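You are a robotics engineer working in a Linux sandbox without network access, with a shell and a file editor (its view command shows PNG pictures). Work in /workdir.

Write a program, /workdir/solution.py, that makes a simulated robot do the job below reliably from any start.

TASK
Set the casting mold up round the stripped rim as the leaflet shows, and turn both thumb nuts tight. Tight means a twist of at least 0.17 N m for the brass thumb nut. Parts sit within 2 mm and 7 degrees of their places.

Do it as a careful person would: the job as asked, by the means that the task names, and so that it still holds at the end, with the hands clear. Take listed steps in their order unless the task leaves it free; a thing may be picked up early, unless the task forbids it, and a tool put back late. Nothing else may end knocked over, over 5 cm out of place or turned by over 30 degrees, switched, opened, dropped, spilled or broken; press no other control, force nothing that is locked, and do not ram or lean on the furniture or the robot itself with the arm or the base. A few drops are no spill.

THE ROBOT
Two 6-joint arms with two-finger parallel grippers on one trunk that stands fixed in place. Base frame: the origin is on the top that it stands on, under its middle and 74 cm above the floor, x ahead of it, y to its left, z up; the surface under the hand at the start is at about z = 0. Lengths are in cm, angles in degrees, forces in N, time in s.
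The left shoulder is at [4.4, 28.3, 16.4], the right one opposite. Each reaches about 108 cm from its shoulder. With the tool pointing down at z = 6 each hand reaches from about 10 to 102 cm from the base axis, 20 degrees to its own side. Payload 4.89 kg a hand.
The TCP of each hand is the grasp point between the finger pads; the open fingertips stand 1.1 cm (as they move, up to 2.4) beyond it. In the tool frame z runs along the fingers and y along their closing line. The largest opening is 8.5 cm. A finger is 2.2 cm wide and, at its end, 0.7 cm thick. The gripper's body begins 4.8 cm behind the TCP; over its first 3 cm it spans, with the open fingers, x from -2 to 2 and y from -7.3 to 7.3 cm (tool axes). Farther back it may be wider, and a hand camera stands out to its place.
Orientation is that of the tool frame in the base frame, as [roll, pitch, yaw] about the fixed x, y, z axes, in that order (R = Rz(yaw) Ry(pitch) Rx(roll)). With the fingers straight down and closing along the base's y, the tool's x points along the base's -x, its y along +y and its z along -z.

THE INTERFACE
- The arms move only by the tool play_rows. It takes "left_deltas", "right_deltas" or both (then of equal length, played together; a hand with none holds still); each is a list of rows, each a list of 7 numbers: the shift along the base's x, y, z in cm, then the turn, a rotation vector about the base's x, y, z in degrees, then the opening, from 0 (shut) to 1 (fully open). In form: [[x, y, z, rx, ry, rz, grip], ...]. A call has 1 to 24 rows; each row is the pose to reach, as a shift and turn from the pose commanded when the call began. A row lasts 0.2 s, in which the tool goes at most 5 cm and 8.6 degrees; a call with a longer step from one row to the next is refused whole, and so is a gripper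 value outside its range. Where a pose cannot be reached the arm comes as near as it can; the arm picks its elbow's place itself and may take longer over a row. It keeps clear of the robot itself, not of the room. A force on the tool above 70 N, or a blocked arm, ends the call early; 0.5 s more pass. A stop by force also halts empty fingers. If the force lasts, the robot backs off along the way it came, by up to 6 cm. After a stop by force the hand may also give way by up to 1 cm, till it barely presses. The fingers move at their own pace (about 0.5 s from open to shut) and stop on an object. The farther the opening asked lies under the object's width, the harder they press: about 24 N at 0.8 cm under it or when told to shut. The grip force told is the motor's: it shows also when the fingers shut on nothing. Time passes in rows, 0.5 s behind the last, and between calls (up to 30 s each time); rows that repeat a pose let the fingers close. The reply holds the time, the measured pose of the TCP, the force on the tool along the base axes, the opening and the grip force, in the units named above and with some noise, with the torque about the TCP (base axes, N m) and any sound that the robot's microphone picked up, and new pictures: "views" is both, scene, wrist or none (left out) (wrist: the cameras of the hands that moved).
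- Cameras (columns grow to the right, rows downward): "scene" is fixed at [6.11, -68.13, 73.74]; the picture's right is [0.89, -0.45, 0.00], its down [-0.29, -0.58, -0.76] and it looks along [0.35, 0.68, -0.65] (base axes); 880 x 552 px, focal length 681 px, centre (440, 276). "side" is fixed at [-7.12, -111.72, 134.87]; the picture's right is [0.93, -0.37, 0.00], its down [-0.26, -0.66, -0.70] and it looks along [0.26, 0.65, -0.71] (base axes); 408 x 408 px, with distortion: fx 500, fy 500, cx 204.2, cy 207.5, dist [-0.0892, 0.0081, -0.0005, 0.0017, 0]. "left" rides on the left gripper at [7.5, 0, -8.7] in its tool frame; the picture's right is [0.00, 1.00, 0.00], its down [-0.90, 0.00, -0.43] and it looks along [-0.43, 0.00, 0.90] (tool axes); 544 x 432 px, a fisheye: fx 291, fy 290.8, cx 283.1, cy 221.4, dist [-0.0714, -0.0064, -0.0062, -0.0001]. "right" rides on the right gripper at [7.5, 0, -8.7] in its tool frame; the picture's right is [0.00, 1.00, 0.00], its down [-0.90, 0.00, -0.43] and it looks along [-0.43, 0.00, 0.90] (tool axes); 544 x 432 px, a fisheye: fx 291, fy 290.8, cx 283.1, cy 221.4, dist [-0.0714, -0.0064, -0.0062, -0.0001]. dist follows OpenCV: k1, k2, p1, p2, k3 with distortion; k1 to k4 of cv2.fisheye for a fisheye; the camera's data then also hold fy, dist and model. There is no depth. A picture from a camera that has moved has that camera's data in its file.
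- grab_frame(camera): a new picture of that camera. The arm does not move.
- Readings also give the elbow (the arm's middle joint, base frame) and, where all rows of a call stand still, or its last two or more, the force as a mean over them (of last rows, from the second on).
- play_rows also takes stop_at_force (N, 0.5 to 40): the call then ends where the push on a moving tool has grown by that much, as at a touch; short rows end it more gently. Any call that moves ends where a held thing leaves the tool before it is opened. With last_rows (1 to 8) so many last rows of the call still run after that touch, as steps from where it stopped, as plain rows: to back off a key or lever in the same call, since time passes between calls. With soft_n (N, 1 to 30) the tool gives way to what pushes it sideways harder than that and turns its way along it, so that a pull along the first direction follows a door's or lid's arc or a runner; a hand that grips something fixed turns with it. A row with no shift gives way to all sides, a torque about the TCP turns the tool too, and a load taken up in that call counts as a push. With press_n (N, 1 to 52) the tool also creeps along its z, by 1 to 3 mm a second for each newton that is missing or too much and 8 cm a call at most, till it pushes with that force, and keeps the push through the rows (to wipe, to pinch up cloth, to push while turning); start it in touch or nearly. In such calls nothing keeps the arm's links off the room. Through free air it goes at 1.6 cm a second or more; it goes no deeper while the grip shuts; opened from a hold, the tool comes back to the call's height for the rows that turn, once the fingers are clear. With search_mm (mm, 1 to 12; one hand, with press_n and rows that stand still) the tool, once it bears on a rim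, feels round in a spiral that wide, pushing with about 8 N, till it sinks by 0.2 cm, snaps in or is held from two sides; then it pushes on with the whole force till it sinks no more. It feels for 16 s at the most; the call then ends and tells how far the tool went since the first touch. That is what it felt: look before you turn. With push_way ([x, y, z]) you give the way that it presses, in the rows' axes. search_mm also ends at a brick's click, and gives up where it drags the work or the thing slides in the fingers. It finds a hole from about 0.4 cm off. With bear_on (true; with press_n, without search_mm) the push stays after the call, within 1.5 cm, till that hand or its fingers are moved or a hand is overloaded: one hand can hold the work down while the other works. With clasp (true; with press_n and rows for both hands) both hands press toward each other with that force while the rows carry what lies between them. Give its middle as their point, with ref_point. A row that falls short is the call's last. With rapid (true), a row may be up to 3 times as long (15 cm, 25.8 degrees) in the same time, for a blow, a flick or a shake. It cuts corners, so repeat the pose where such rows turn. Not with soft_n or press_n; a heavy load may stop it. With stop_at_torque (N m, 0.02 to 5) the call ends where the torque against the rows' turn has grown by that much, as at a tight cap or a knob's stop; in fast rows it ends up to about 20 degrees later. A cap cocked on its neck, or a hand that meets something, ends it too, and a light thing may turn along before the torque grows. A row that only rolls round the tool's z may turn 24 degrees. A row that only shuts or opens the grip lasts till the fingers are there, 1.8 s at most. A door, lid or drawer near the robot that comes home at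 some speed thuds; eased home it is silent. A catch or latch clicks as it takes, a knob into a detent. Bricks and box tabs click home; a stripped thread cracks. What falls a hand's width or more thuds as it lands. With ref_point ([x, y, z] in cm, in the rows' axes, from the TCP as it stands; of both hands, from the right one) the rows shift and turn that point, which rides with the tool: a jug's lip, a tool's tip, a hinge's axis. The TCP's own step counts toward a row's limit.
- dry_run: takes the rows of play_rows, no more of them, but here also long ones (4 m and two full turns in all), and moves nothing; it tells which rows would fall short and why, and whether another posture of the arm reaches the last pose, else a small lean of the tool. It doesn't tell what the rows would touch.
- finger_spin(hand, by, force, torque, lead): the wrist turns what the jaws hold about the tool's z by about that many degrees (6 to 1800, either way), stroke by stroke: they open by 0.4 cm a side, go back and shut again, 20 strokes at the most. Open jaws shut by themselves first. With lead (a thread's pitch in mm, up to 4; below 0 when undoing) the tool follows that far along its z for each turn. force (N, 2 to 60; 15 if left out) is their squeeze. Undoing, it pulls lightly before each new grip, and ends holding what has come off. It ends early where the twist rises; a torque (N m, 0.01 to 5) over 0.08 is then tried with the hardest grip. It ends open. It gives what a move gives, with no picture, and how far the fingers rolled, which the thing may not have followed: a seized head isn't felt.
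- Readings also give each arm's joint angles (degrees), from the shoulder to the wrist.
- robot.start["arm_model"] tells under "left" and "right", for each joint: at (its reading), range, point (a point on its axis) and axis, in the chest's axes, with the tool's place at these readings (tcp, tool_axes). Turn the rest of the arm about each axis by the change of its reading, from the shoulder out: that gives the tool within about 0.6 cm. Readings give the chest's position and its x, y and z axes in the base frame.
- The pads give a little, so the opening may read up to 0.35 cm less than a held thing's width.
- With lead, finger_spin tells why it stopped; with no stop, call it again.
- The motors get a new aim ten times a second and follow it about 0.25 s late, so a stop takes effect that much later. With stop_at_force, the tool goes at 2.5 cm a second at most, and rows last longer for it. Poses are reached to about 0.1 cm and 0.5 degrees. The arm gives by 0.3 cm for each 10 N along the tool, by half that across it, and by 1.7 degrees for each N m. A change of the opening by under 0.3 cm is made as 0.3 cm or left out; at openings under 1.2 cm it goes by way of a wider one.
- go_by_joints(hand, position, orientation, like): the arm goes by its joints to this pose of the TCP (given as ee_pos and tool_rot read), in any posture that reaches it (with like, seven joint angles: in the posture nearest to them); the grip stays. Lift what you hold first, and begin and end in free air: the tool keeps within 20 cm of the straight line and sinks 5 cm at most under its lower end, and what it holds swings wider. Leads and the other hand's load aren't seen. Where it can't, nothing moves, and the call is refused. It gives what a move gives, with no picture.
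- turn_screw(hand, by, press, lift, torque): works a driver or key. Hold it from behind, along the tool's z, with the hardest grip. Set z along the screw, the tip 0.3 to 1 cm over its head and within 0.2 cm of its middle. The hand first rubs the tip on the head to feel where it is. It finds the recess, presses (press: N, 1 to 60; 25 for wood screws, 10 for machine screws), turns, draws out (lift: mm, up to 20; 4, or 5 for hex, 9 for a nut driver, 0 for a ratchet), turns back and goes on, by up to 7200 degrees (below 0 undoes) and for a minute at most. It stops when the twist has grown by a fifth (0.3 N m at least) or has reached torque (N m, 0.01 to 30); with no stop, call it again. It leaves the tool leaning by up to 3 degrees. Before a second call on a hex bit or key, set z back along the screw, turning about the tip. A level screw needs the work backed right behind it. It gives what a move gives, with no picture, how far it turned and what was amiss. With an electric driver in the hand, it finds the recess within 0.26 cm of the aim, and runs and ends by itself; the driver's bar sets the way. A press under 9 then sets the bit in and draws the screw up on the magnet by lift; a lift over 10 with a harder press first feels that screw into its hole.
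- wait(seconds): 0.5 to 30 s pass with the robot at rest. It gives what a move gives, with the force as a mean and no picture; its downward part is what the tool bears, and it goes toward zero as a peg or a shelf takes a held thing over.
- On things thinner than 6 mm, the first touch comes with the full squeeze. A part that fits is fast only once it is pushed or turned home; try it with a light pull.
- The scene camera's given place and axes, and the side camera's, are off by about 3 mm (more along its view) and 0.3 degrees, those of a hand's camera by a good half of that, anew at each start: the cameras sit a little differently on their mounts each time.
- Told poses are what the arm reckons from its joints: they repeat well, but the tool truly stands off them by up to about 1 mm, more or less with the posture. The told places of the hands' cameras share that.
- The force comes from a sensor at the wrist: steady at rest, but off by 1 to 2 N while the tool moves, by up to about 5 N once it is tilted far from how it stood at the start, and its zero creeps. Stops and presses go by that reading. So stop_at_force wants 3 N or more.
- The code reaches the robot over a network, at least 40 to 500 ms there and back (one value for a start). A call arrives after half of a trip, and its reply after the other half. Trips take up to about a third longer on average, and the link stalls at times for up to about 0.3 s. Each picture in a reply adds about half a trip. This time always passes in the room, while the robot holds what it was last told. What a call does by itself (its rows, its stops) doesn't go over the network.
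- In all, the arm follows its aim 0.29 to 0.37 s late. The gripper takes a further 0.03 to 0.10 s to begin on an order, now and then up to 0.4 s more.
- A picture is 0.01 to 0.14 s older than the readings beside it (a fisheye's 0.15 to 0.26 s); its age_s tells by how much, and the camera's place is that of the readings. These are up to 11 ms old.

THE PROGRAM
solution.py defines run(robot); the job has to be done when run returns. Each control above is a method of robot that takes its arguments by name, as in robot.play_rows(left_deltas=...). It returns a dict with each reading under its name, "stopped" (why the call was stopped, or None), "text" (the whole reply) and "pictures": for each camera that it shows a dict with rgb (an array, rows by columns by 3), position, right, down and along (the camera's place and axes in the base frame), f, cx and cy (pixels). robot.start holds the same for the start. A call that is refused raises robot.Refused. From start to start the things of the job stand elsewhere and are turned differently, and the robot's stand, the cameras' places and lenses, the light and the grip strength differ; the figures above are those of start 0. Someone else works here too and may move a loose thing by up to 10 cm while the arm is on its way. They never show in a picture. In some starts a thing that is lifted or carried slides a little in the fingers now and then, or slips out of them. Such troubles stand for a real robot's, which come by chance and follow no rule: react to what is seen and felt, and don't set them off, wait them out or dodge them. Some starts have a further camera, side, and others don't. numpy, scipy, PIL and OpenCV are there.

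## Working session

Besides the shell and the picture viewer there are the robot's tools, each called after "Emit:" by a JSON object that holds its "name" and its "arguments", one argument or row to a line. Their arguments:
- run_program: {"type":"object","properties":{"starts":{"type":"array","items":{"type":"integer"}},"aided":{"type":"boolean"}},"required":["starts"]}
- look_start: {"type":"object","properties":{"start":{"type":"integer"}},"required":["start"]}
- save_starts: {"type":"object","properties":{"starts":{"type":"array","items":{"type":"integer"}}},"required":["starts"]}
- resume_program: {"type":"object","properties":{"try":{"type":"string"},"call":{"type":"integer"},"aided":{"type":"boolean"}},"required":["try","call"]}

Start 0 reads:
clock: 0.0
left_ee_pos: [51.01, 23.26, 31.85]
left_tool_rot: [-179.9, -0.1, -180.0]
left_contact_force: [0.0, 0.0, 0.0]
left_ft_torque: [0.0, 0.0, 0.0]
left_width: 8.53
left_grip_force: 0.1
left_joint angles: [6.6, -2.9, 0.0, 97.0, 94.0, 89.9, 6.6]
left_elbow: [3.71, 41.59, 58.79]
right_ee_pos: [48.59, -28.12, 31.67]
right_tool_rot: [180.0, -0.1, 179.9]
right_contact_force: [0.0, 0.0, 0.0]
right_ft_torque: [0.0, 0.0, 0.0]
right_width: 8.53
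right_grip_force: 0.0
right_joint angles: [0.7, -8.6, 0.0, 102.3, 93.7, 90.0, 0.7]
right_elbow: [-0.3, -41.39, 58.4]
chest position: [-0.01, 0.01, 16.39]
chest axes: [[1.0, 0.0, 0.0], [0.0, 1.0, 0.0], [0.0, 0.0, 1.0]]
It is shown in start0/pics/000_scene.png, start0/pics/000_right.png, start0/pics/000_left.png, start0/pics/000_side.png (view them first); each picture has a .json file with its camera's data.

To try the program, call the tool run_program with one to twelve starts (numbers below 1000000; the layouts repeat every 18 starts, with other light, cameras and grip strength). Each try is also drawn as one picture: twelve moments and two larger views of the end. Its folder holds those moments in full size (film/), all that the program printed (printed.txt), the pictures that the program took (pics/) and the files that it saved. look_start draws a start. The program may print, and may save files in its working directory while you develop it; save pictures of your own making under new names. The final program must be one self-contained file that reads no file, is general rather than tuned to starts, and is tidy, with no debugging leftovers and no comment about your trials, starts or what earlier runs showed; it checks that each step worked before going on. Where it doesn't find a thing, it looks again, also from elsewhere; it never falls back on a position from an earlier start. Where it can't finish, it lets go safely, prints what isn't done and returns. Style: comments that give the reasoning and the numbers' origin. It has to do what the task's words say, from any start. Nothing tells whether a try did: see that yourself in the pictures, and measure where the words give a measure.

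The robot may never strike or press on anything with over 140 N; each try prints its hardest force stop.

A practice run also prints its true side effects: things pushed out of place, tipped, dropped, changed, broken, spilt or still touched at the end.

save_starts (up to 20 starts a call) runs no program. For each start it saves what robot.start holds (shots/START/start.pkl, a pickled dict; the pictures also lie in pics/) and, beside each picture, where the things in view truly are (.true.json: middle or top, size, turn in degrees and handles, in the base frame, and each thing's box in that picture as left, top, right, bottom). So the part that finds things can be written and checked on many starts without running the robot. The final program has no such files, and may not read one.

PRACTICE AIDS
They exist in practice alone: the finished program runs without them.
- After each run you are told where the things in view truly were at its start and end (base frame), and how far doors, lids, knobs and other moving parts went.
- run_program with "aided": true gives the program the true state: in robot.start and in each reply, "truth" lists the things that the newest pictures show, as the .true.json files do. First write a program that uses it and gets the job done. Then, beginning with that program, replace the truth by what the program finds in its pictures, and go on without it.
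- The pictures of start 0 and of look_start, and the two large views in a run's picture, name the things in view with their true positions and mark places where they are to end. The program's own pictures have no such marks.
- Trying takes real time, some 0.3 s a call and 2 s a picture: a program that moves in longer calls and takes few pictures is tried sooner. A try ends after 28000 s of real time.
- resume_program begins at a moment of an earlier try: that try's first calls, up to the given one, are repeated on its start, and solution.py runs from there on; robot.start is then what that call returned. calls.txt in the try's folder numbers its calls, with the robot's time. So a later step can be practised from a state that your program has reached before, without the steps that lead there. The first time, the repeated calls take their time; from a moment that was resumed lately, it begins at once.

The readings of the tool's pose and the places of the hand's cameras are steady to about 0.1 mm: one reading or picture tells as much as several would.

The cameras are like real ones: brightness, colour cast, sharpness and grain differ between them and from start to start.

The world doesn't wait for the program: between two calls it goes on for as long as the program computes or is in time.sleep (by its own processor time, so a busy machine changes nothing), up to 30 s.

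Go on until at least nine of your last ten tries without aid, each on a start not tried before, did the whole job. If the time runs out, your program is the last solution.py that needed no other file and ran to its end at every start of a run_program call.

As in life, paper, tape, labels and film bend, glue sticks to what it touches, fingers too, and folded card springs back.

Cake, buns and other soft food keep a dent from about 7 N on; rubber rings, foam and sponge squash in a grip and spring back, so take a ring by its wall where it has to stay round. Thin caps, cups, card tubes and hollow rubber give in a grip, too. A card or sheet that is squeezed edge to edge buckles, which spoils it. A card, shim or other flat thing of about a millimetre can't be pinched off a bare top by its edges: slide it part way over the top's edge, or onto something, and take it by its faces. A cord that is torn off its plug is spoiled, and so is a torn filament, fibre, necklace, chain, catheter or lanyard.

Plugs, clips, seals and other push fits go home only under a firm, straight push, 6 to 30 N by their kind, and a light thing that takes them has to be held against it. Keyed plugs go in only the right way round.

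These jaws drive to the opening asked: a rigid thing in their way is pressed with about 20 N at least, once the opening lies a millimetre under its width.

```bash
cd /workdir; ls -laR . | head -60; nproc; free -g; python3 -c "import cv2, scipy, numpy; print(cv2.__version__, scipy.__version__, numpy.__version__)"
```

```text
.:
total 16
drwxr-xr-x  4 agent agent 4096 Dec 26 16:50 .
drwxr-xr-x 22 root  root  4096 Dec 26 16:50 ..
drwxr-xr-x  2 agent agent 4096 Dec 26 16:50 pics
drwxr-xr-x  3 agent agent 4096 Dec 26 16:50 start0

./pics:
total 8
drwxr-xr-x 2 agent agent 4096 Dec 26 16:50 .
drwxr-xr-x 4 agent agent 4096 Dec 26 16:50 ..

./start0:
total 12
drwxr-xr-x 3 agent agent 4096 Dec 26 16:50 .
drwxr-xr-x 4 agent agent 4096 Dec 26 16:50 ..
drwxr-xr-x 2 agent agent 4096 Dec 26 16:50 pics

./start0/pics:
total 1560
drwxr-xr-x 2 agent agent   4096 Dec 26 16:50 .
drwxr-xr-x 3 agent agent   4096 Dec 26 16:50 ..
-rw-r--r-- 1 agent agent    272 Jan  1  1970 000_left.json
-rw-r--r-- 1 agent agent 298774 Jan  1  1970 000_left.png
-rw-r--r-- 1 agent agent    273 Jan  1  1970 000_right.json
-rw-r--r-- 1 agent agent 347419 Jan  1  1970 000_right.png
-rw-r--r-- 1 agent agent    195 Jan  1  1970 000_scene.json
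-rw-r--r-- 1 agent agent 661111 Jan  1  1970 000_scene.png
-rw-r--r-- 1 agent agent    273 Jan  1  1970 000_side.json
-rw-r--r-- 1 agent agent 260282 Jan  1  1970 000_side.png
2
               total        used        free      shared  buff/cache   available
Mem:               3           0           3           0           0           3
Swap:              0           0           0
4.12.0 1.16.1 2.3.5
```

View /workdir/start0/pics/000_scene.png

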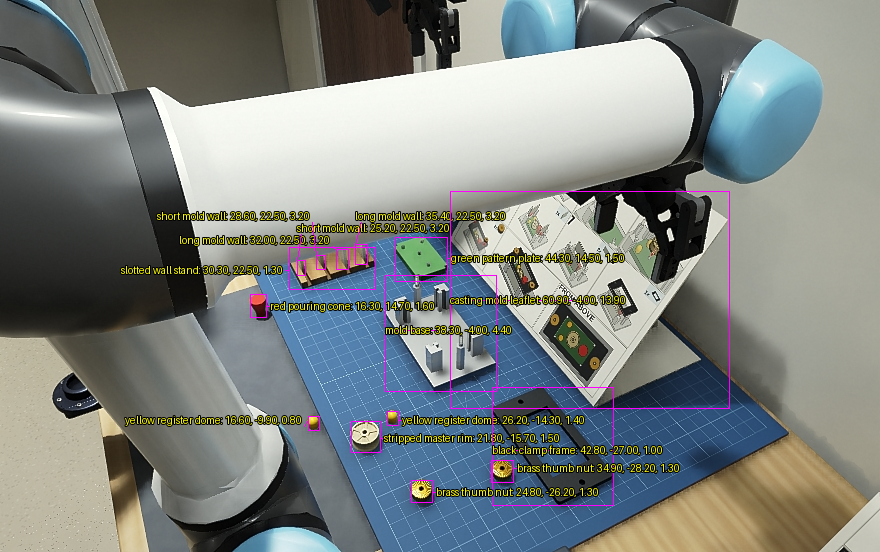

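View /workdir/start0/pics/000_right.png

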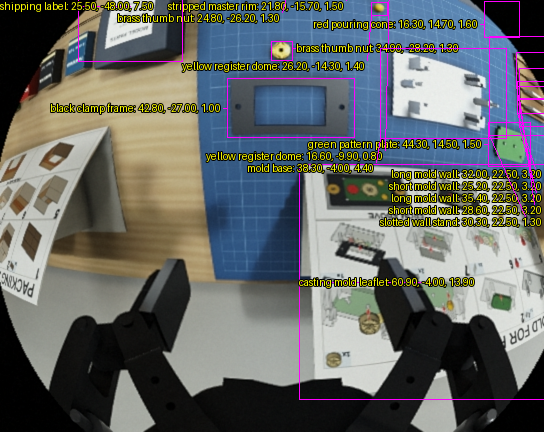

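View /workdir/start0/pics/000_left.png

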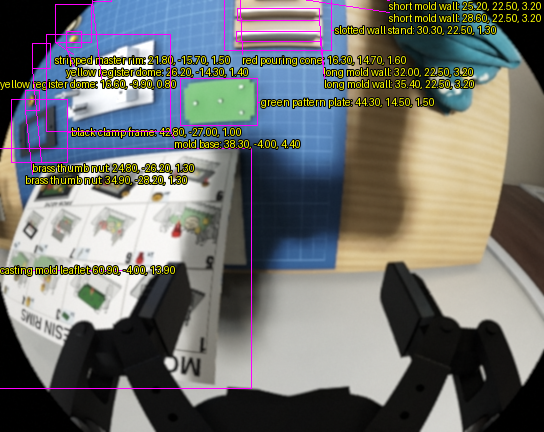

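View /workdir/start0/pics/000_side.png

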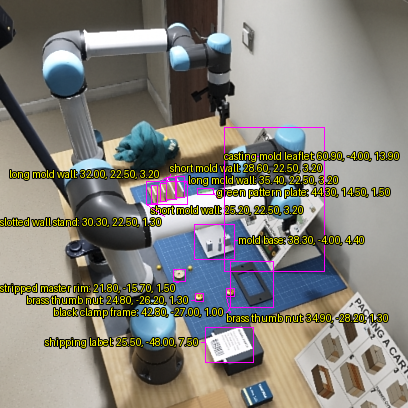

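Emit:
{"name": "save_starts", "arguments": {
  "starts": [0,1,2,3,4,5,6,7,8,9,10,11,12,13,14,15,16,17]
}}

```text
shots/0: start.pkl, pics/000_scene.true.json, pics/000_right.true.json, pics/000_left.true.json, pics/000_side.true.json
shots/1: start.pkl, pics/000_scene.true.json, pics/000_right.true.json, pics/000_left.true.json, pics/000_side.true.json
shots/2: start.pkl, pics/000_scene.true.json, pics/000_right.true.json, pics/000_left.true.json, pics/000_side.true.json
shots/3: start.pkl, pics/000_scene.true.json, pics/000_right.true.json, pics/000_left.true.json, pics/000_side.true.json
shots/4: start.pkl, pics/000_scene.true.json, pics/000_right.true.json, pics/000_left.true.json, pics/000_side.true.json
shots/5: start.pkl, pics/000_scene.true.json, pics/000_right.true.json, pics/000_left.true.json, pics/000_side.true.json
shots/6: start.pkl, pics/000_scene.true.json, pics/000_right.true.json, pics/000_left.true.json, pics/000_side.true.json
shots/7: start.pkl, pics/000_scene.true.json, pics/000_right.true.json, pics/000_left.true.json, pics/000_side.true.json
shots/8: start.pkl, pics/000_scene.true.json, pics/000_right.true.json, pics/000_left.true.json, pics/000_side.true.json
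shots/9: start.pkl, pics/000_scene.true.json, pics/000_right.true.json, pics/000_left.true.json, pics/000_side.true.json
shots/10: start.pkl, pics/000_scene.true.json, pics/000_right.true.json, pics/000_left.true.json, pics/000_side.true.json
shots/11: start.pkl, pics/000_scene.true.json, pics/000_right.true.json, pics/000_left.true.json, pics/000_side.true.json
shots/12: start.pkl, pics/000_scene.true.json, pics/000_right.true.json, pics/000_left.true.json, pics/000_side.true.json
shots/13: start.pkl, pics/000_scene.true.json, pics/000_right.true.json, pics/000_left.true.json, pics/000_side.true.json
shots/14: start.pkl, pics/000_scene.true.json, pics/000_right.true.json, pics/000_left.true.json, pics/000_side.true.json
shots/15: start.pkl, pics/000_scene.true.json, pics/000_right.true.json, pics/000_left.true.json, pics/000_side.true.json
shots/16: start.pkl, pics/000_scene.true.json, pics/000_right.true.json, pics/000_left.true.json, pics/000_side.true.json
shots/17: start.pkl, pics/000_scene.true.json, pics/000_right.true.json, pics/000_left.true.json, pics/000_side.true.json
```

```bash
cd /workdir; cat start0/pics/*.json; ls -R shots | head -40; ls pics | head
```

```text
{"position": [43.61, 23.32, 40.59], "right": [0.0016, 1.0, -0.0014], "down": [0.9035, -0.0008, 0.4286], "along": [0.4286, -0.002, -0.9035], "f": 291.0, "cx": 283.1, "cy": 221.4, "fy": 290.8, "dist": [-0.0714, -0.0064, -0.0062, -0.0001], "model": "fisheye", "age_s": 0.175}{"position": [41.08, -28.06, 40.53], "right": [0.0023, 1.0, 0.0003], "down": [0.9035, -0.0022, 0.4287], "along": [0.4287, -0.0007, -0.9035], "f": 291.0, "cx": 283.1, "cy": 221.4, "fy": 290.8, "dist": [-0.0714, -0.0064, -0.0062, -0.0001], "model": "fisheye", "age_s": 0.194}{"position": [6.11, -68.13, 73.74], "right": [0.8916, -0.4529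, 0.0], "down": [-0.2929, -0.5766, -0.7628], "along": [0.3454, 0.6801, -0.6467], "f": 681.4, "cx": 440.0, "cy": 276.0, "age_s": 0.016}{"position": [-7.12, -111.72, 134.87], "right": [0.93, -0.3676, 0.0], "down": [-0.262, -0.6629, -0.7014], "along": [0.2578, 0.6523, -0.7128], "f": 500.0, "cx": 204.2, "cy": 207.5, "fy": 500.0, "dist": [-0.0892, 0.0081, -0.0005, 0.0017, 0], "model": "radial", "age_s": 0.03}shots:
0
1
10
11
12
13
14
15
16
17
2
3
4
5
6
7
8
9

shots/0:
pics
start.pkl

shots/0/pics:
000_left.json
000_left.png
000_left.true.json
000_right.json
000_right.png
000_right.true.json
000_scene.json
000_scene.png
000_scene.true.json
000_side.json
000_side.png
000_side.true.json

shots/1:
pics
```

```bash
cd /workdir; cat shots/0/pics/000_scene.true.json; echo; python3 -c "
import pickle
s=pickle.load(open('shots/0/start.pkl','rb'))
for k,v in s.items():
    if k=='pictures':
        print({c:{a:(b.shape if a=='rgb' else b) for a,b in p.items()} for c,p in v.items()})
    else: print(k,v)
"
```

```text
{"time_s": 0.0, "things": [{"name": "green pattern plate", "centre": [44.3, 14.5, 1.5], "size": [9.9, 5.9, 1.8], "yaw": -90.0, "tilt": 0, "foot_top_z": [0.6, 2.4], "box": [395, 237, 447, 281]}, {"name": "stripped master rim", "centre": [21.8, -15.7, 1.5], "size": [3.6, 3.4, 1.8], "yaw": -12.0, "tilt": 0, "foot_top_z": [0.6, 2.4], "box": [351, 421, 380, 452]}, {"name": "red pouring cone", "centre": [16.3, 14.7, 1.6], "size": [2.4, 2.4, 3.2], "yaw": 160.0, "tilt": 0, "foot_top_z": [0.0, 3.2], "box": [250, 294, 266, 317]}, {"name": "yellow register dome", "centre": [26.2, -14.3, 1.4], "size": [1.4, 1.4, 1.6], "yaw": -117.0, "tilt": 0, "foot_top_z": [0.6, 2.2], "box": [387, 411, 398, 425]}, {"name": "yellow register dome", "centre": [16.6, -9.9, 0.8], "size": [1.4, 1.4, 1.6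], "yaw": 77.0, "tilt": 0, "foot_top_z": [0.0, 1.6], "box": [308, 416, 319, 430]}, {"name": "long mold wall", "centre": [32.0, 22.5, 3.2], "size": [9.7, 0.5, 4.4], "yaw": -90.0, "tilt": 0, "foot_top_z": [1.0, 5.4], "box": [336, 249, 348, 269]}, {"name": "short mold wall", "centre": [25.2, 22.5, 3.2], "size": [5.7, 0.5, 4.4], "yaw": -90.0, "tilt": 0, "foot_top_z": [1.0, 5.4], "box": [297, 260, 305, 275]}, {"name": "long mold wall", "centre": [35.4, 22.5, 3.2], "size": [9.7, 0.5, 4.4], "yaw": -90.0, "tilt": 0, "foot_top_z": [1.0, 5.4], "box": [355, 244, 367, 264]}, {"name": "short mold wall", "centre": [28.6, 22.5, 3.2], "size": [5.7, 0.5, 4.4], "yaw": -90.0, "tilt": 0, "foot_top_z": [1.0, 5.4], "box": [316, 255, 325, 269]}, {"name": "black clamp frame", "centre": [42.8, -27.0, 1.0], "size": [16.0, 8.2, 0.8], "yaw": -90.0, "tilt": 0, "foot_top_z": [0.6, 1.4], "box": [492, 387, 613, 505]}, {"name": "brass thumb nut", "centre": [24.8, -26.2, 1.3], "size": [2.5, 2.5, 1.4], "yaw": 124.0, "tilt": 0, "foot_top_z": [0.6, 2.0], "box": [411, 480, 432, 502]}, {"name": "brass thumb nut", "centre": [34.9, -28.2, 1.3], "size": [2.5, 2.5, 1.4], "yaw": -136.0, "tilt": 0, "foot_top_z": [0.6, 2.0], "box": [491, 460, 513, 482]}, {"name": "casting mold leaflet", "centre": [60.9, -4.0, 13.9], "size": [42.0, 19.3, 26.5], "yaw": -90.0, "tilt": 0, "foot_top_z": [0.6, 27.1], "box": [450, 191, 729, 408]}, {"name": "slotted wall stand", "centre": [30.3, 22.5, 1.3], "size": [11.6, 12.8, 1.4], "yaw": -90.0, "tilt": 0, "foot_top_z": [0.6, 2.0], "box": [289, 247, 375, 289]}, {"name": "shipping label", "centre": [25.5, -48.0, 7.5], "size": [7.6, 11.4, 0.0], "yaw": -90.0, "tilt": 0, "foot_top_z": [7.5, 7.6]}, {"name": "mold base", "centre": [38.3, -4.0, 4.4], "size": [17.2, 10.0, 7.6], "yaw": -90.0, "tilt":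 0, "foot_top_z": [0.6, 8.2], "box": [385, 275, 496, 391]}]}
stopped None
text clock: 0.0
left_ee_pos: [51.01, 23.26, 31.85]
left_tool_rot: [-179.9, -0.1, -180.0]
left_contact_force: [0.0, 0.0, 0.0]
left_ft_torque: [0.0, 0.0, 0.0]
left_width: 8.53
left_grip_force: 0.1
left_joint angles: [6.6, -2.9, 0.0, 97.0, 94.0, 89.9, 6.6]
left_elbow: [3.71, 41.59, 58.79]
right_ee_pos: [48.59, -28.12, 31.67]
right_tool_rot: [180.0, -0.1, 179.9]
right_contact_force: [0.0, 0.0, 0.0]
right_ft_torque: [0.0, 0.0, 0.0]
right_width: 8.53
right_grip_force: 0.0
right_joint angles: [0.7, -8.6, 0.0, 102.3, 93.7, 90.0, 0.7]
right_elbow: [-0.3, -41.39, 58.4]
chest position: [-0.01, 0.01, 16.39]
chest axes: [[1.0, 0.0, 0.0], [0.0, 1.0, 0.0], [0.0, 0.0, 1.0]]
clock 0.0
left_ee_pos [51.01, 23.26, 31.85]
left_tool_rot [-179.9, -0.1, -180.0]
left_contact_force [0.0, 0.0, 0.0]
left_ft_torque [0.0, 0.0, 0.0]
left_width 8.53
left_grip_force 0.1
left_joint angles [6.6, -2.9, 0.0, 97.0, 94.0, 89.9, 6.6]
left_elbow [3.71, 41.59, 58.79]
right_ee_pos [48.59, -28.12, 31.67]
right_tool_rot [180.0, -0.1, 179.9]
right_contact_force [0.0, 0.0, 0.0]
right_ft_torque [0.0, 0.0, 0.0]
right_width 8.53
right_grip_force 0.0
right_joint angles [0.7, -8.6, 0.0, 102.3, 93.7, 90.0, 0.7]
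right_elbow [-0.3, -41.39, 58.4]
chest position [-0.01, 0.01, 16.39]
chest axes [[1.0, 0.0, 0.0], [0.0, 1.0, 0.0], [0.0, 0.0, 1.0]]
{'scene': {'position': array([  6.11, -68.13,  73.74]), 'right': array([ 0.8916, -0.4529,  0.    ]), 'down': array([-0.2929, -0.5766, -0.7628]), 'along': array([ 0.3454,  0.6801, -0.6467]), 'f': 681.4, 'cx': 440.0, 'cy': 276.0, 'age_s': 0.016, 'rgb': (552, 880, 3)}, 'right': {'position': array([ 41.08, -28.06,  40.53]), 'right': array([2.3e-03, 1.0e+00, 3.0e-04]), 'down': array([ 0.9035, -0.0022,  0.4287]), 'along': array([ 4.287e-01, -7.000e-04, -9.035e-01]), 'f': 291.0, 'cx': 283.1, 'cy': 221.4, 'fy': 290.8, 'dist': array([-0.0714, -0.0064, -0.0062, -0.0001]), 'model': 'fisheye', 'age_s': 0.194, 'rgb': (432, 544, 3)}, 'left': {'position': array([43.61, 23.32, 40.59]), 'right': array([ 0.0016,  1.    , -0.0014]), 'down': array([ 9.035e-01, -8.000e-04,  4.286e-01]), 'along': array([ 0.4286, -0.002 , -0.9035]), 'f': 291.0, 'cx': 283.1, 'cy': 221.4, 'fy': 290.8, 'dist': array([-0.0714, -0.0064, -0.0062, -0.0001]), 'model': 'fisheye', 'age_s': 0.175, 'rgb': (432, 544, 3)}, 'side': {'position': array([  -7.12, -111.72,  134.87]), 'right': array([ 0.93  , -0.3676,  0.    ]), 'down': array([-0.262 , -0.6629, -0.7014]), 'along': array([ 0.2578,  0.6523, -0.7128]), 'f': 500.0, 'cx': 204.2, 'cy': 207.5, 'fy': 500.0, 'dist': array([-0.0892,  0.0081, -0.0005,  0.0017,  0.    ]), 'model': 'radial', 'age_s': 0.03, 'rgb': (408, 408, 3)}}
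arm_model {'left': {'at': [6.58, -2.95, 0.0, 97.05, 94.03, 89.87, 6.57], 'range': [[-170.0, 170.0], [-95.0, 112.0], [0.0, 0.0], [2.0, 164.0], [-66.0, 273.0], [-170.0, 170.0], [-175.0, 175.0]], 'point': [[6.0, 42.0, 0.0], [4.42, 28.29, 0.0], [4.42, 28.29, 0.0], [3.75, 41.56, 42.45], [42.59, 37.07, 39.65], [41.13, 24.46, 39.65], [51.05, 23.29, 29.63]], 'axis': [[0.0, 0.0, -1.0], [0.1146, 0.9934, 0.0], [0.0, 0.0, 0.0], [0.1146, 0.9934, 0.0], [-0.1146, -0.9934, 0.0], [0.9934, -0.1146, -0.0013], [0.0015, 0.002, 1.0]], 'slides': [False, False, False, False, False, False, False], 'tcp': [51.03, 23.26, 15.43], 'tool_axes': [[-1.0, 0.0003, 0.0015], [0.0002, 1.0, -0.002], [-0.0015, -0.002, -1.0]]}, 'right': {'at': [0.66, -8.57, 0.0, 102.3, 93.65, 90.0, 0.72], 'range': [[-170.0, 170.0], [-95.0, 112.0], [0.0, 0.0], [2.0, 164.0], [-66.0, 273.0], [-170.0, 170.0], [-175.0, 175.0]], 'point': [[6.0, -42.0, 0.0], [5.84, -28.2, 0.0], [5.84, -28.2, 0.0], [-0.34, -41.37, 42.03], [38.77, -40.92, 39.48], [38.62, -28.22, 39.48], [48.61, -28.11, 29.47]], 'axis': [[0.0, 0.0, 1.0], [-0.0116, 0.9999, 0.0], [0.0, 0.0, 0.0], [-0.0116, 0.9999, 0.0], [0.0116, -0.9999, 0.0], [-0.9999, -0.0116, 0.0012], [-0.0012, 0.0, -1.0]], 'slides': [False, False, False, False, False, False, False], 'tcp': [48.59, -28.11, 15.27], 'tool_axes': [[-1.0, 0.001, 0.0012], [0.001, 1.0, 0.0], [-0.0012, 0.0, -1.0]]}}
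```

View /workdir/shots/0/pics/000_scene.png

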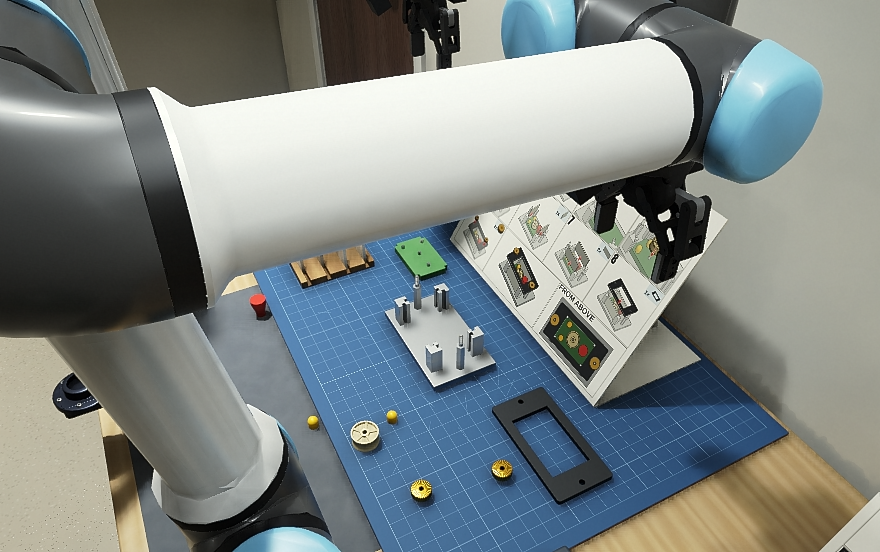

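```bash
cd /workdir; python3 -c "
import json,glob
for s in range(18):
    seen={}
    for f in glob.glob(f'shots/{s}/pics/*.true.json'):
        for t in json.load(open(f))['things']:
            seen[(t['name'],tuple(t['centre']))]=t
    print('---',s)
    for k in sorted(seen):
        t=seen[k]
        print('  ',t['name'],t['centre'],t['size'],t['yaw'],t['tilt'],t['foot_top_z'],{a:b for a,b in t.items() if a not in ('name','centre','size','yaw','tilt','foot_top_z','box')} or '')
" | head -120
python3 -c "
from PIL import Image
W,H=586,368
for k in range(2):
    im=Image.new('RGB',(W*3,H*3))
    for i in range(9):
        a=Image.open(f'shots/{k*9+i}/pics/000_scene.png').resize((W,H))
        im.paste(a,((i%3)*W,(i//3)*H))
    im.save(f'/tmp/scenes{k}.png')
"
```

```text
--- 0
   black clamp frame [42.8, -27.0, 1.0] [16.0, 8.2, 0.8] -90.0 0 [0.6, 1.4] 
   brass thumb nut [24.8, -26.2, 1.3] [2.5, 2.5, 1.4] 124.0 0 [0.6, 2.0] 
   brass thumb nut [34.9, -28.2, 1.3] [2.5, 2.5, 1.4] -136.0 0 [0.6, 2.0] 
   casting mold leaflet [60.9, -4.0, 13.9] [42.0, 19.3, 26.5] -90.0 0 [0.6, 27.1] 
   green pattern plate [44.3, 14.5, 1.5] [9.9, 5.9, 1.8] -90.0 0 [0.6, 2.4] 
   long mold wall [32.0, 22.5, 3.2] [9.7, 0.5, 4.4] -90.0 0 [1.0, 5.4] 
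   long mold wall [35.4, 22.5, 3.2] [9.7, 0.5, 4.4] -90.0 0 [1.0, 5.4] 
   mold base [38.3, -4.0, 4.4] [17.2, 10.0, 7.6] -90.0 0 [0.6, 8.2] 
   red pouring cone [16.3, 14.7, 1.6] [2.4, 2.4, 3.2] 160.0 0 [0.0, 3.2] 
   shipping label [25.5, -48.0, 7.5] [7.6, 11.4, 0.0] -90.0 0 [7.5, 7.6] 
   short mold wall [25.2, 22.5, 3.2] [5.7, 0.5, 4.4] -90.0 0 [1.0, 5.4] 
   short mold wall [28.6, 22.5, 3.2] [5.7, 0.5, 4.4] -90.0 0 [1.0, 5.4] 
   slotted wall stand [30.3, 22.5, 1.3] [11.6, 12.8, 1.4] -90.0 0 [0.6, 2.0] 
   stripped master rim [21.8, -15.7, 1.5] [3.6, 3.4, 1.8] -12.0 0 [0.6, 2.4] 
   yellow register dome [16.6, -9.9, 0.8] [1.4, 1.4, 1.6] 77.0 0 [0.0, 1.6] 
   yellow register dome [26.2, -14.3, 1.4] [1.4, 1.4, 1.6] -117.0 0 [0.6, 2.2] 
--- 1
   black clamp frame [38.4, -22.6, 1.0] [16.0, 8.2, 0.8] -106.0 0 [0.6, 1.4] 
   blue project board [44.8, -4.0, 0.3] [72.0, 54.0, 0.6] -90.0 0 [0.0, 0.6] 
   brass thumb nut [25.4, -29.6, 1.3] [2.5, 2.5, 1.4] -66.0 0 [0.6, 2.0] 
   brass thumb nut [29.2, -12.4, 1.3] [2.5, 2.5, 1.4] 124.0 0 [0.6, 2.0] 
   casting mold leaflet [60.9, -4.0, 13.9] [42.0, 19.3, 26.5] -90.0 0 [0.6, 27.1] 
   green pattern plate [44.6, 23.7, 1.5] [9.9, 5.9, 1.8] -20.0 0 [0.6, 2.4] 
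   long mold wall [32.0, 22.5, 3.2] [9.7, 0.5, 4.4] -90.0 0 [1.0, 5.4] 
   long mold wall [35.4, 22.5, 3.2] [9.7, 0.5, 4.4] -90.0 0 [1.0, 5.4] 
   mold base [38.3, -4.0, 4.4] [17.2, 10.0, 7.6] -90.0 0 [0.6, 8.2] 
   red pouring cone [11.7, -0.8, 1.6] [2.4, 2.4, 3.2] 49.0 0 [0.0, 3.2] 
   short mold wall [25.2, 22.5, 3.2] [5.7, 0.5, 4.4] -90.0 0 [1.0, 5.4] 
   short mold wall [28.6, 22.5, 3.2] [5.7, 0.5, 4.4] -90.0 0 [1.0, 5.4] 
   slotted wall stand [30.3, 22.5, 1.3] [11.6, 12.8, 1.4] -90.0 0 [0.6, 2.0] 
   stripped master rim [19.4, 13.4, 1.5] [3.6, 3.4, 1.8] -151.0 0 [0.6, 2.4] 
   yellow register dome [16.2, -2.3, 0.8] [1.4, 1.4, 1.6] 102.0 0 [0.0, 1.6] 
   yellow register dome [21.6, -6.2, 1.4] [1.4, 1.4, 1.6] -152.0 0 [0.6, 2.2] 
--- 2
   black clamp frame [42.8, -27.0, 1.0] [16.0, 8.2, 0.8] -90.0 0 [0.6, 1.4] 
   blue project board [44.8, -4.0, 0.3] [72.0, 54.0, 0.6] -90.0 0 [0.0, 0.6] 
   brass thumb nut [20.4, -14.1, 1.3] [2.5, 2.5, 1.4] -17.0 0 [0.6, 2.0] 
   brass thumb nut [27.9, -5.3, 1.3] [2.5, 2.5, 1.4] -165.0 0 [0.6, 2.0] 
   casting mold leaflet [60.9, -4.0, 13.9] [42.0, 19.3, 26.5] -90.0 0 [0.6, 27.1] 
   green pattern plate [43.1, 19.4, 1.5] [9.9, 5.9, 1.8] -84.0 0 [0.6, 2.4] 
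   long mold wall [32.0, 22.5, 3.2] [9.7, 0.5, 4.4] -90.0 0 [1.0, 5.4] 
   long mold wall [35.4, 22.5, 3.2] [9.7, 0.5, 4.4] -90.0 0 [1.0, 5.4] 
   mold base [38.3, -4.0, 4.4] [17.2, 10.0, 7.6] -90.0 0 [0.6, 8.2] 
   red pouring cone [40.7, 9.7, 2.2] [2.4, 2.4, 3.2] -165.0 0 [0.6, 3.8] 
   short mold wall [25.2, 22.5, 3.2] [5.7, 0.5, 4.4] -90.0 0 [1.0, 5.4] 
   short mold wall [28.6, 22.5, 3.2] [5.7, 0.5, 4.4] -90.0 0 [1.0, 5.4] 
   slotted wall stand [30.3, 22.5, 1.3] [11.6, 12.8, 1.4] -90.0 0 [0.6, 2.0] 
   stripped master rim [30.0, 9.9, 1.5] [3.6, 3.4, 1.8] -77.0 0 [0.6, 2.4] 
   yellow register dome [15.1, 1.1, 0.8] [1.4, 1.4, 1.6] -9.0 0 [0.0, 1.6] 
   yellow register dome [25.7, -30.3, 1.4] [1.4, 1.4, 1.6] -177.0 0 [0.6, 2.2] 
--- 3
   black clamp frame [33.0, -34.6, 1.0] [16.0, 8.2, 0.8] -61.0 0 [0.6, 1.4] 
   blue project board [44.8, -9.0, 0.3] [72.0, 54.0, 0.6] -90.0 0 [0.0, 0.6] 
   brass thumb nut [20.6, -9.0, 1.3] [2.5, 2.5, 1.4] -157.0 0 [0.6, 2.0] 
   brass thumb nut [27.1, -22.9, 1.3] [2.5, 2.5, 1.4] -3.0 0 [0.6, 2.0] 
   casting mold leaflet [60.9, -9.0, 13.9] [42.0, 19.3, 26.5] -90.0 0 [0.6, 27.1] 
   green pattern plate [44.3, 9.5, 1.5] [9.9, 5.9, 1.8] -90.0 0 [0.6, 2.4] 
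   long mold wall [32.0, 17.5, 3.2] [9.7, 0.5, 4.4] -90.0 0 [1.0, 5.4] 
   long mold wall [35.4, 17.5, 3.2] [9.7, 0.5, 4.4] -90.0 0 [1.0, 5.4] 
   mold base [38.3, -9.0, 4.4] [17.2, 10.0, 7.6] -90.0 0 [0.6, 8.2] 
   red pouring cone [27.2, -8.4, 2.2] [2.4, 2.4, 3.2] -134.0 0 [0.6, 3.8] 
   short mold wall [25.2, 17.5, 3.2] [5.7, 0.5, 4.4] -90.0 0 [1.0, 5.4] 
   short mold wall [28.6, 17.5, 3.2] [5.7, 0.5, 4.4] -90.0 0 [1.0, 5.4] 
   slotted wall stand [30.3, 17.5, 1.3] [11.6, 12.8, 1.4] -90.0 0 [0.6, 2.0] 
   stripped master rim [16.9, 17.9, 1.3] [3.6, 3.4, 1.8] -137.0 14 [-0.2, 2.8] 
   yellow register dome [16.0, 0.3, 0.8] [1.4, 1.4, 1.6] -99.0 0 [0.0, 1.6] 
   yellow register dome [35.5, 7.5, 1.4] [1.4, 1.4, 1.6] 52.0 0 [0.6, 2.2] 
--- 4
   black clamp frame [42.8, -27.0, 1.0] [16.0, 8.2, 0.8] -90.0 0 [0.6, 1.4] 
   blue project board [44.8, -4.0, 0.3] [72.0, 54.0, 0.6] -90.0 0 [0.0, 0.6] 
   brass thumb nut [34.4, 8.5, 1.3] [2.5, 2.5, 1.4] -41.0 0 [0.6, 2.0] 
   brass thumb nut [38.5, -16.0, 1.3] [2.5, 2.5, 1.4] 162.0 0 [0.6, 2.0] 
   casting mold leaflet [60.9, -4.0, 13.9] [42.0, 19.3, 26.5] -90.0 0 [0.6, 27.1] 
   green pattern plate [43.6, 27.8, 1.5] [9.9, 5.9, 1.8] 125.0 0 [0.6, 2.4] 
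   long mold wall [32.0, 22.5, 3.2] [9.7, 0.5, 4.4] -90.0 0 [1.0, 5.4] 
   long mold wall [35.4, 22.5, 3.2] [9.7, 0.5, 4.4] -90.0 0 [1.0, 5.4] 
   mold base [38.3, -4.0, 4.4] [17.2, 10.0, 7.6] -90.0 0 [0.6, 8.2] 
   red pouring cone [18.4, -8.1, 2.2] [2.4, 2.4, 3.2] 48.0 0 [0.6, 3.8] 
   short mold wall [25.2, 22.5, 3.2] [5.7, 0.5, 4.4] -90.0 0 [1.0, 5.4] 
   short mold wall [28.6, 22.5, 3.2] [5.7, 0.5, 4.4] -90.0 0 [1.0, 5.4] 
   stripped master rim [28.6, 11.4, 1.5] [3.6, 3.4, 1.8] -56.0 0 [0.6, 2.4] Traceback (most recent call last):
  File "<string>", line 11, in <module>
    print('  ',t['name'],t['centre'],t['size'],t['yaw'],t['tilt'],t['foot_top_z'],{a:b for a,b in t.items() if a not in ('name','centre','size','yaw','tilt','foot_top_z','box')} or '')
                                     ~^^^^^^^^
KeyError: 'size'
```

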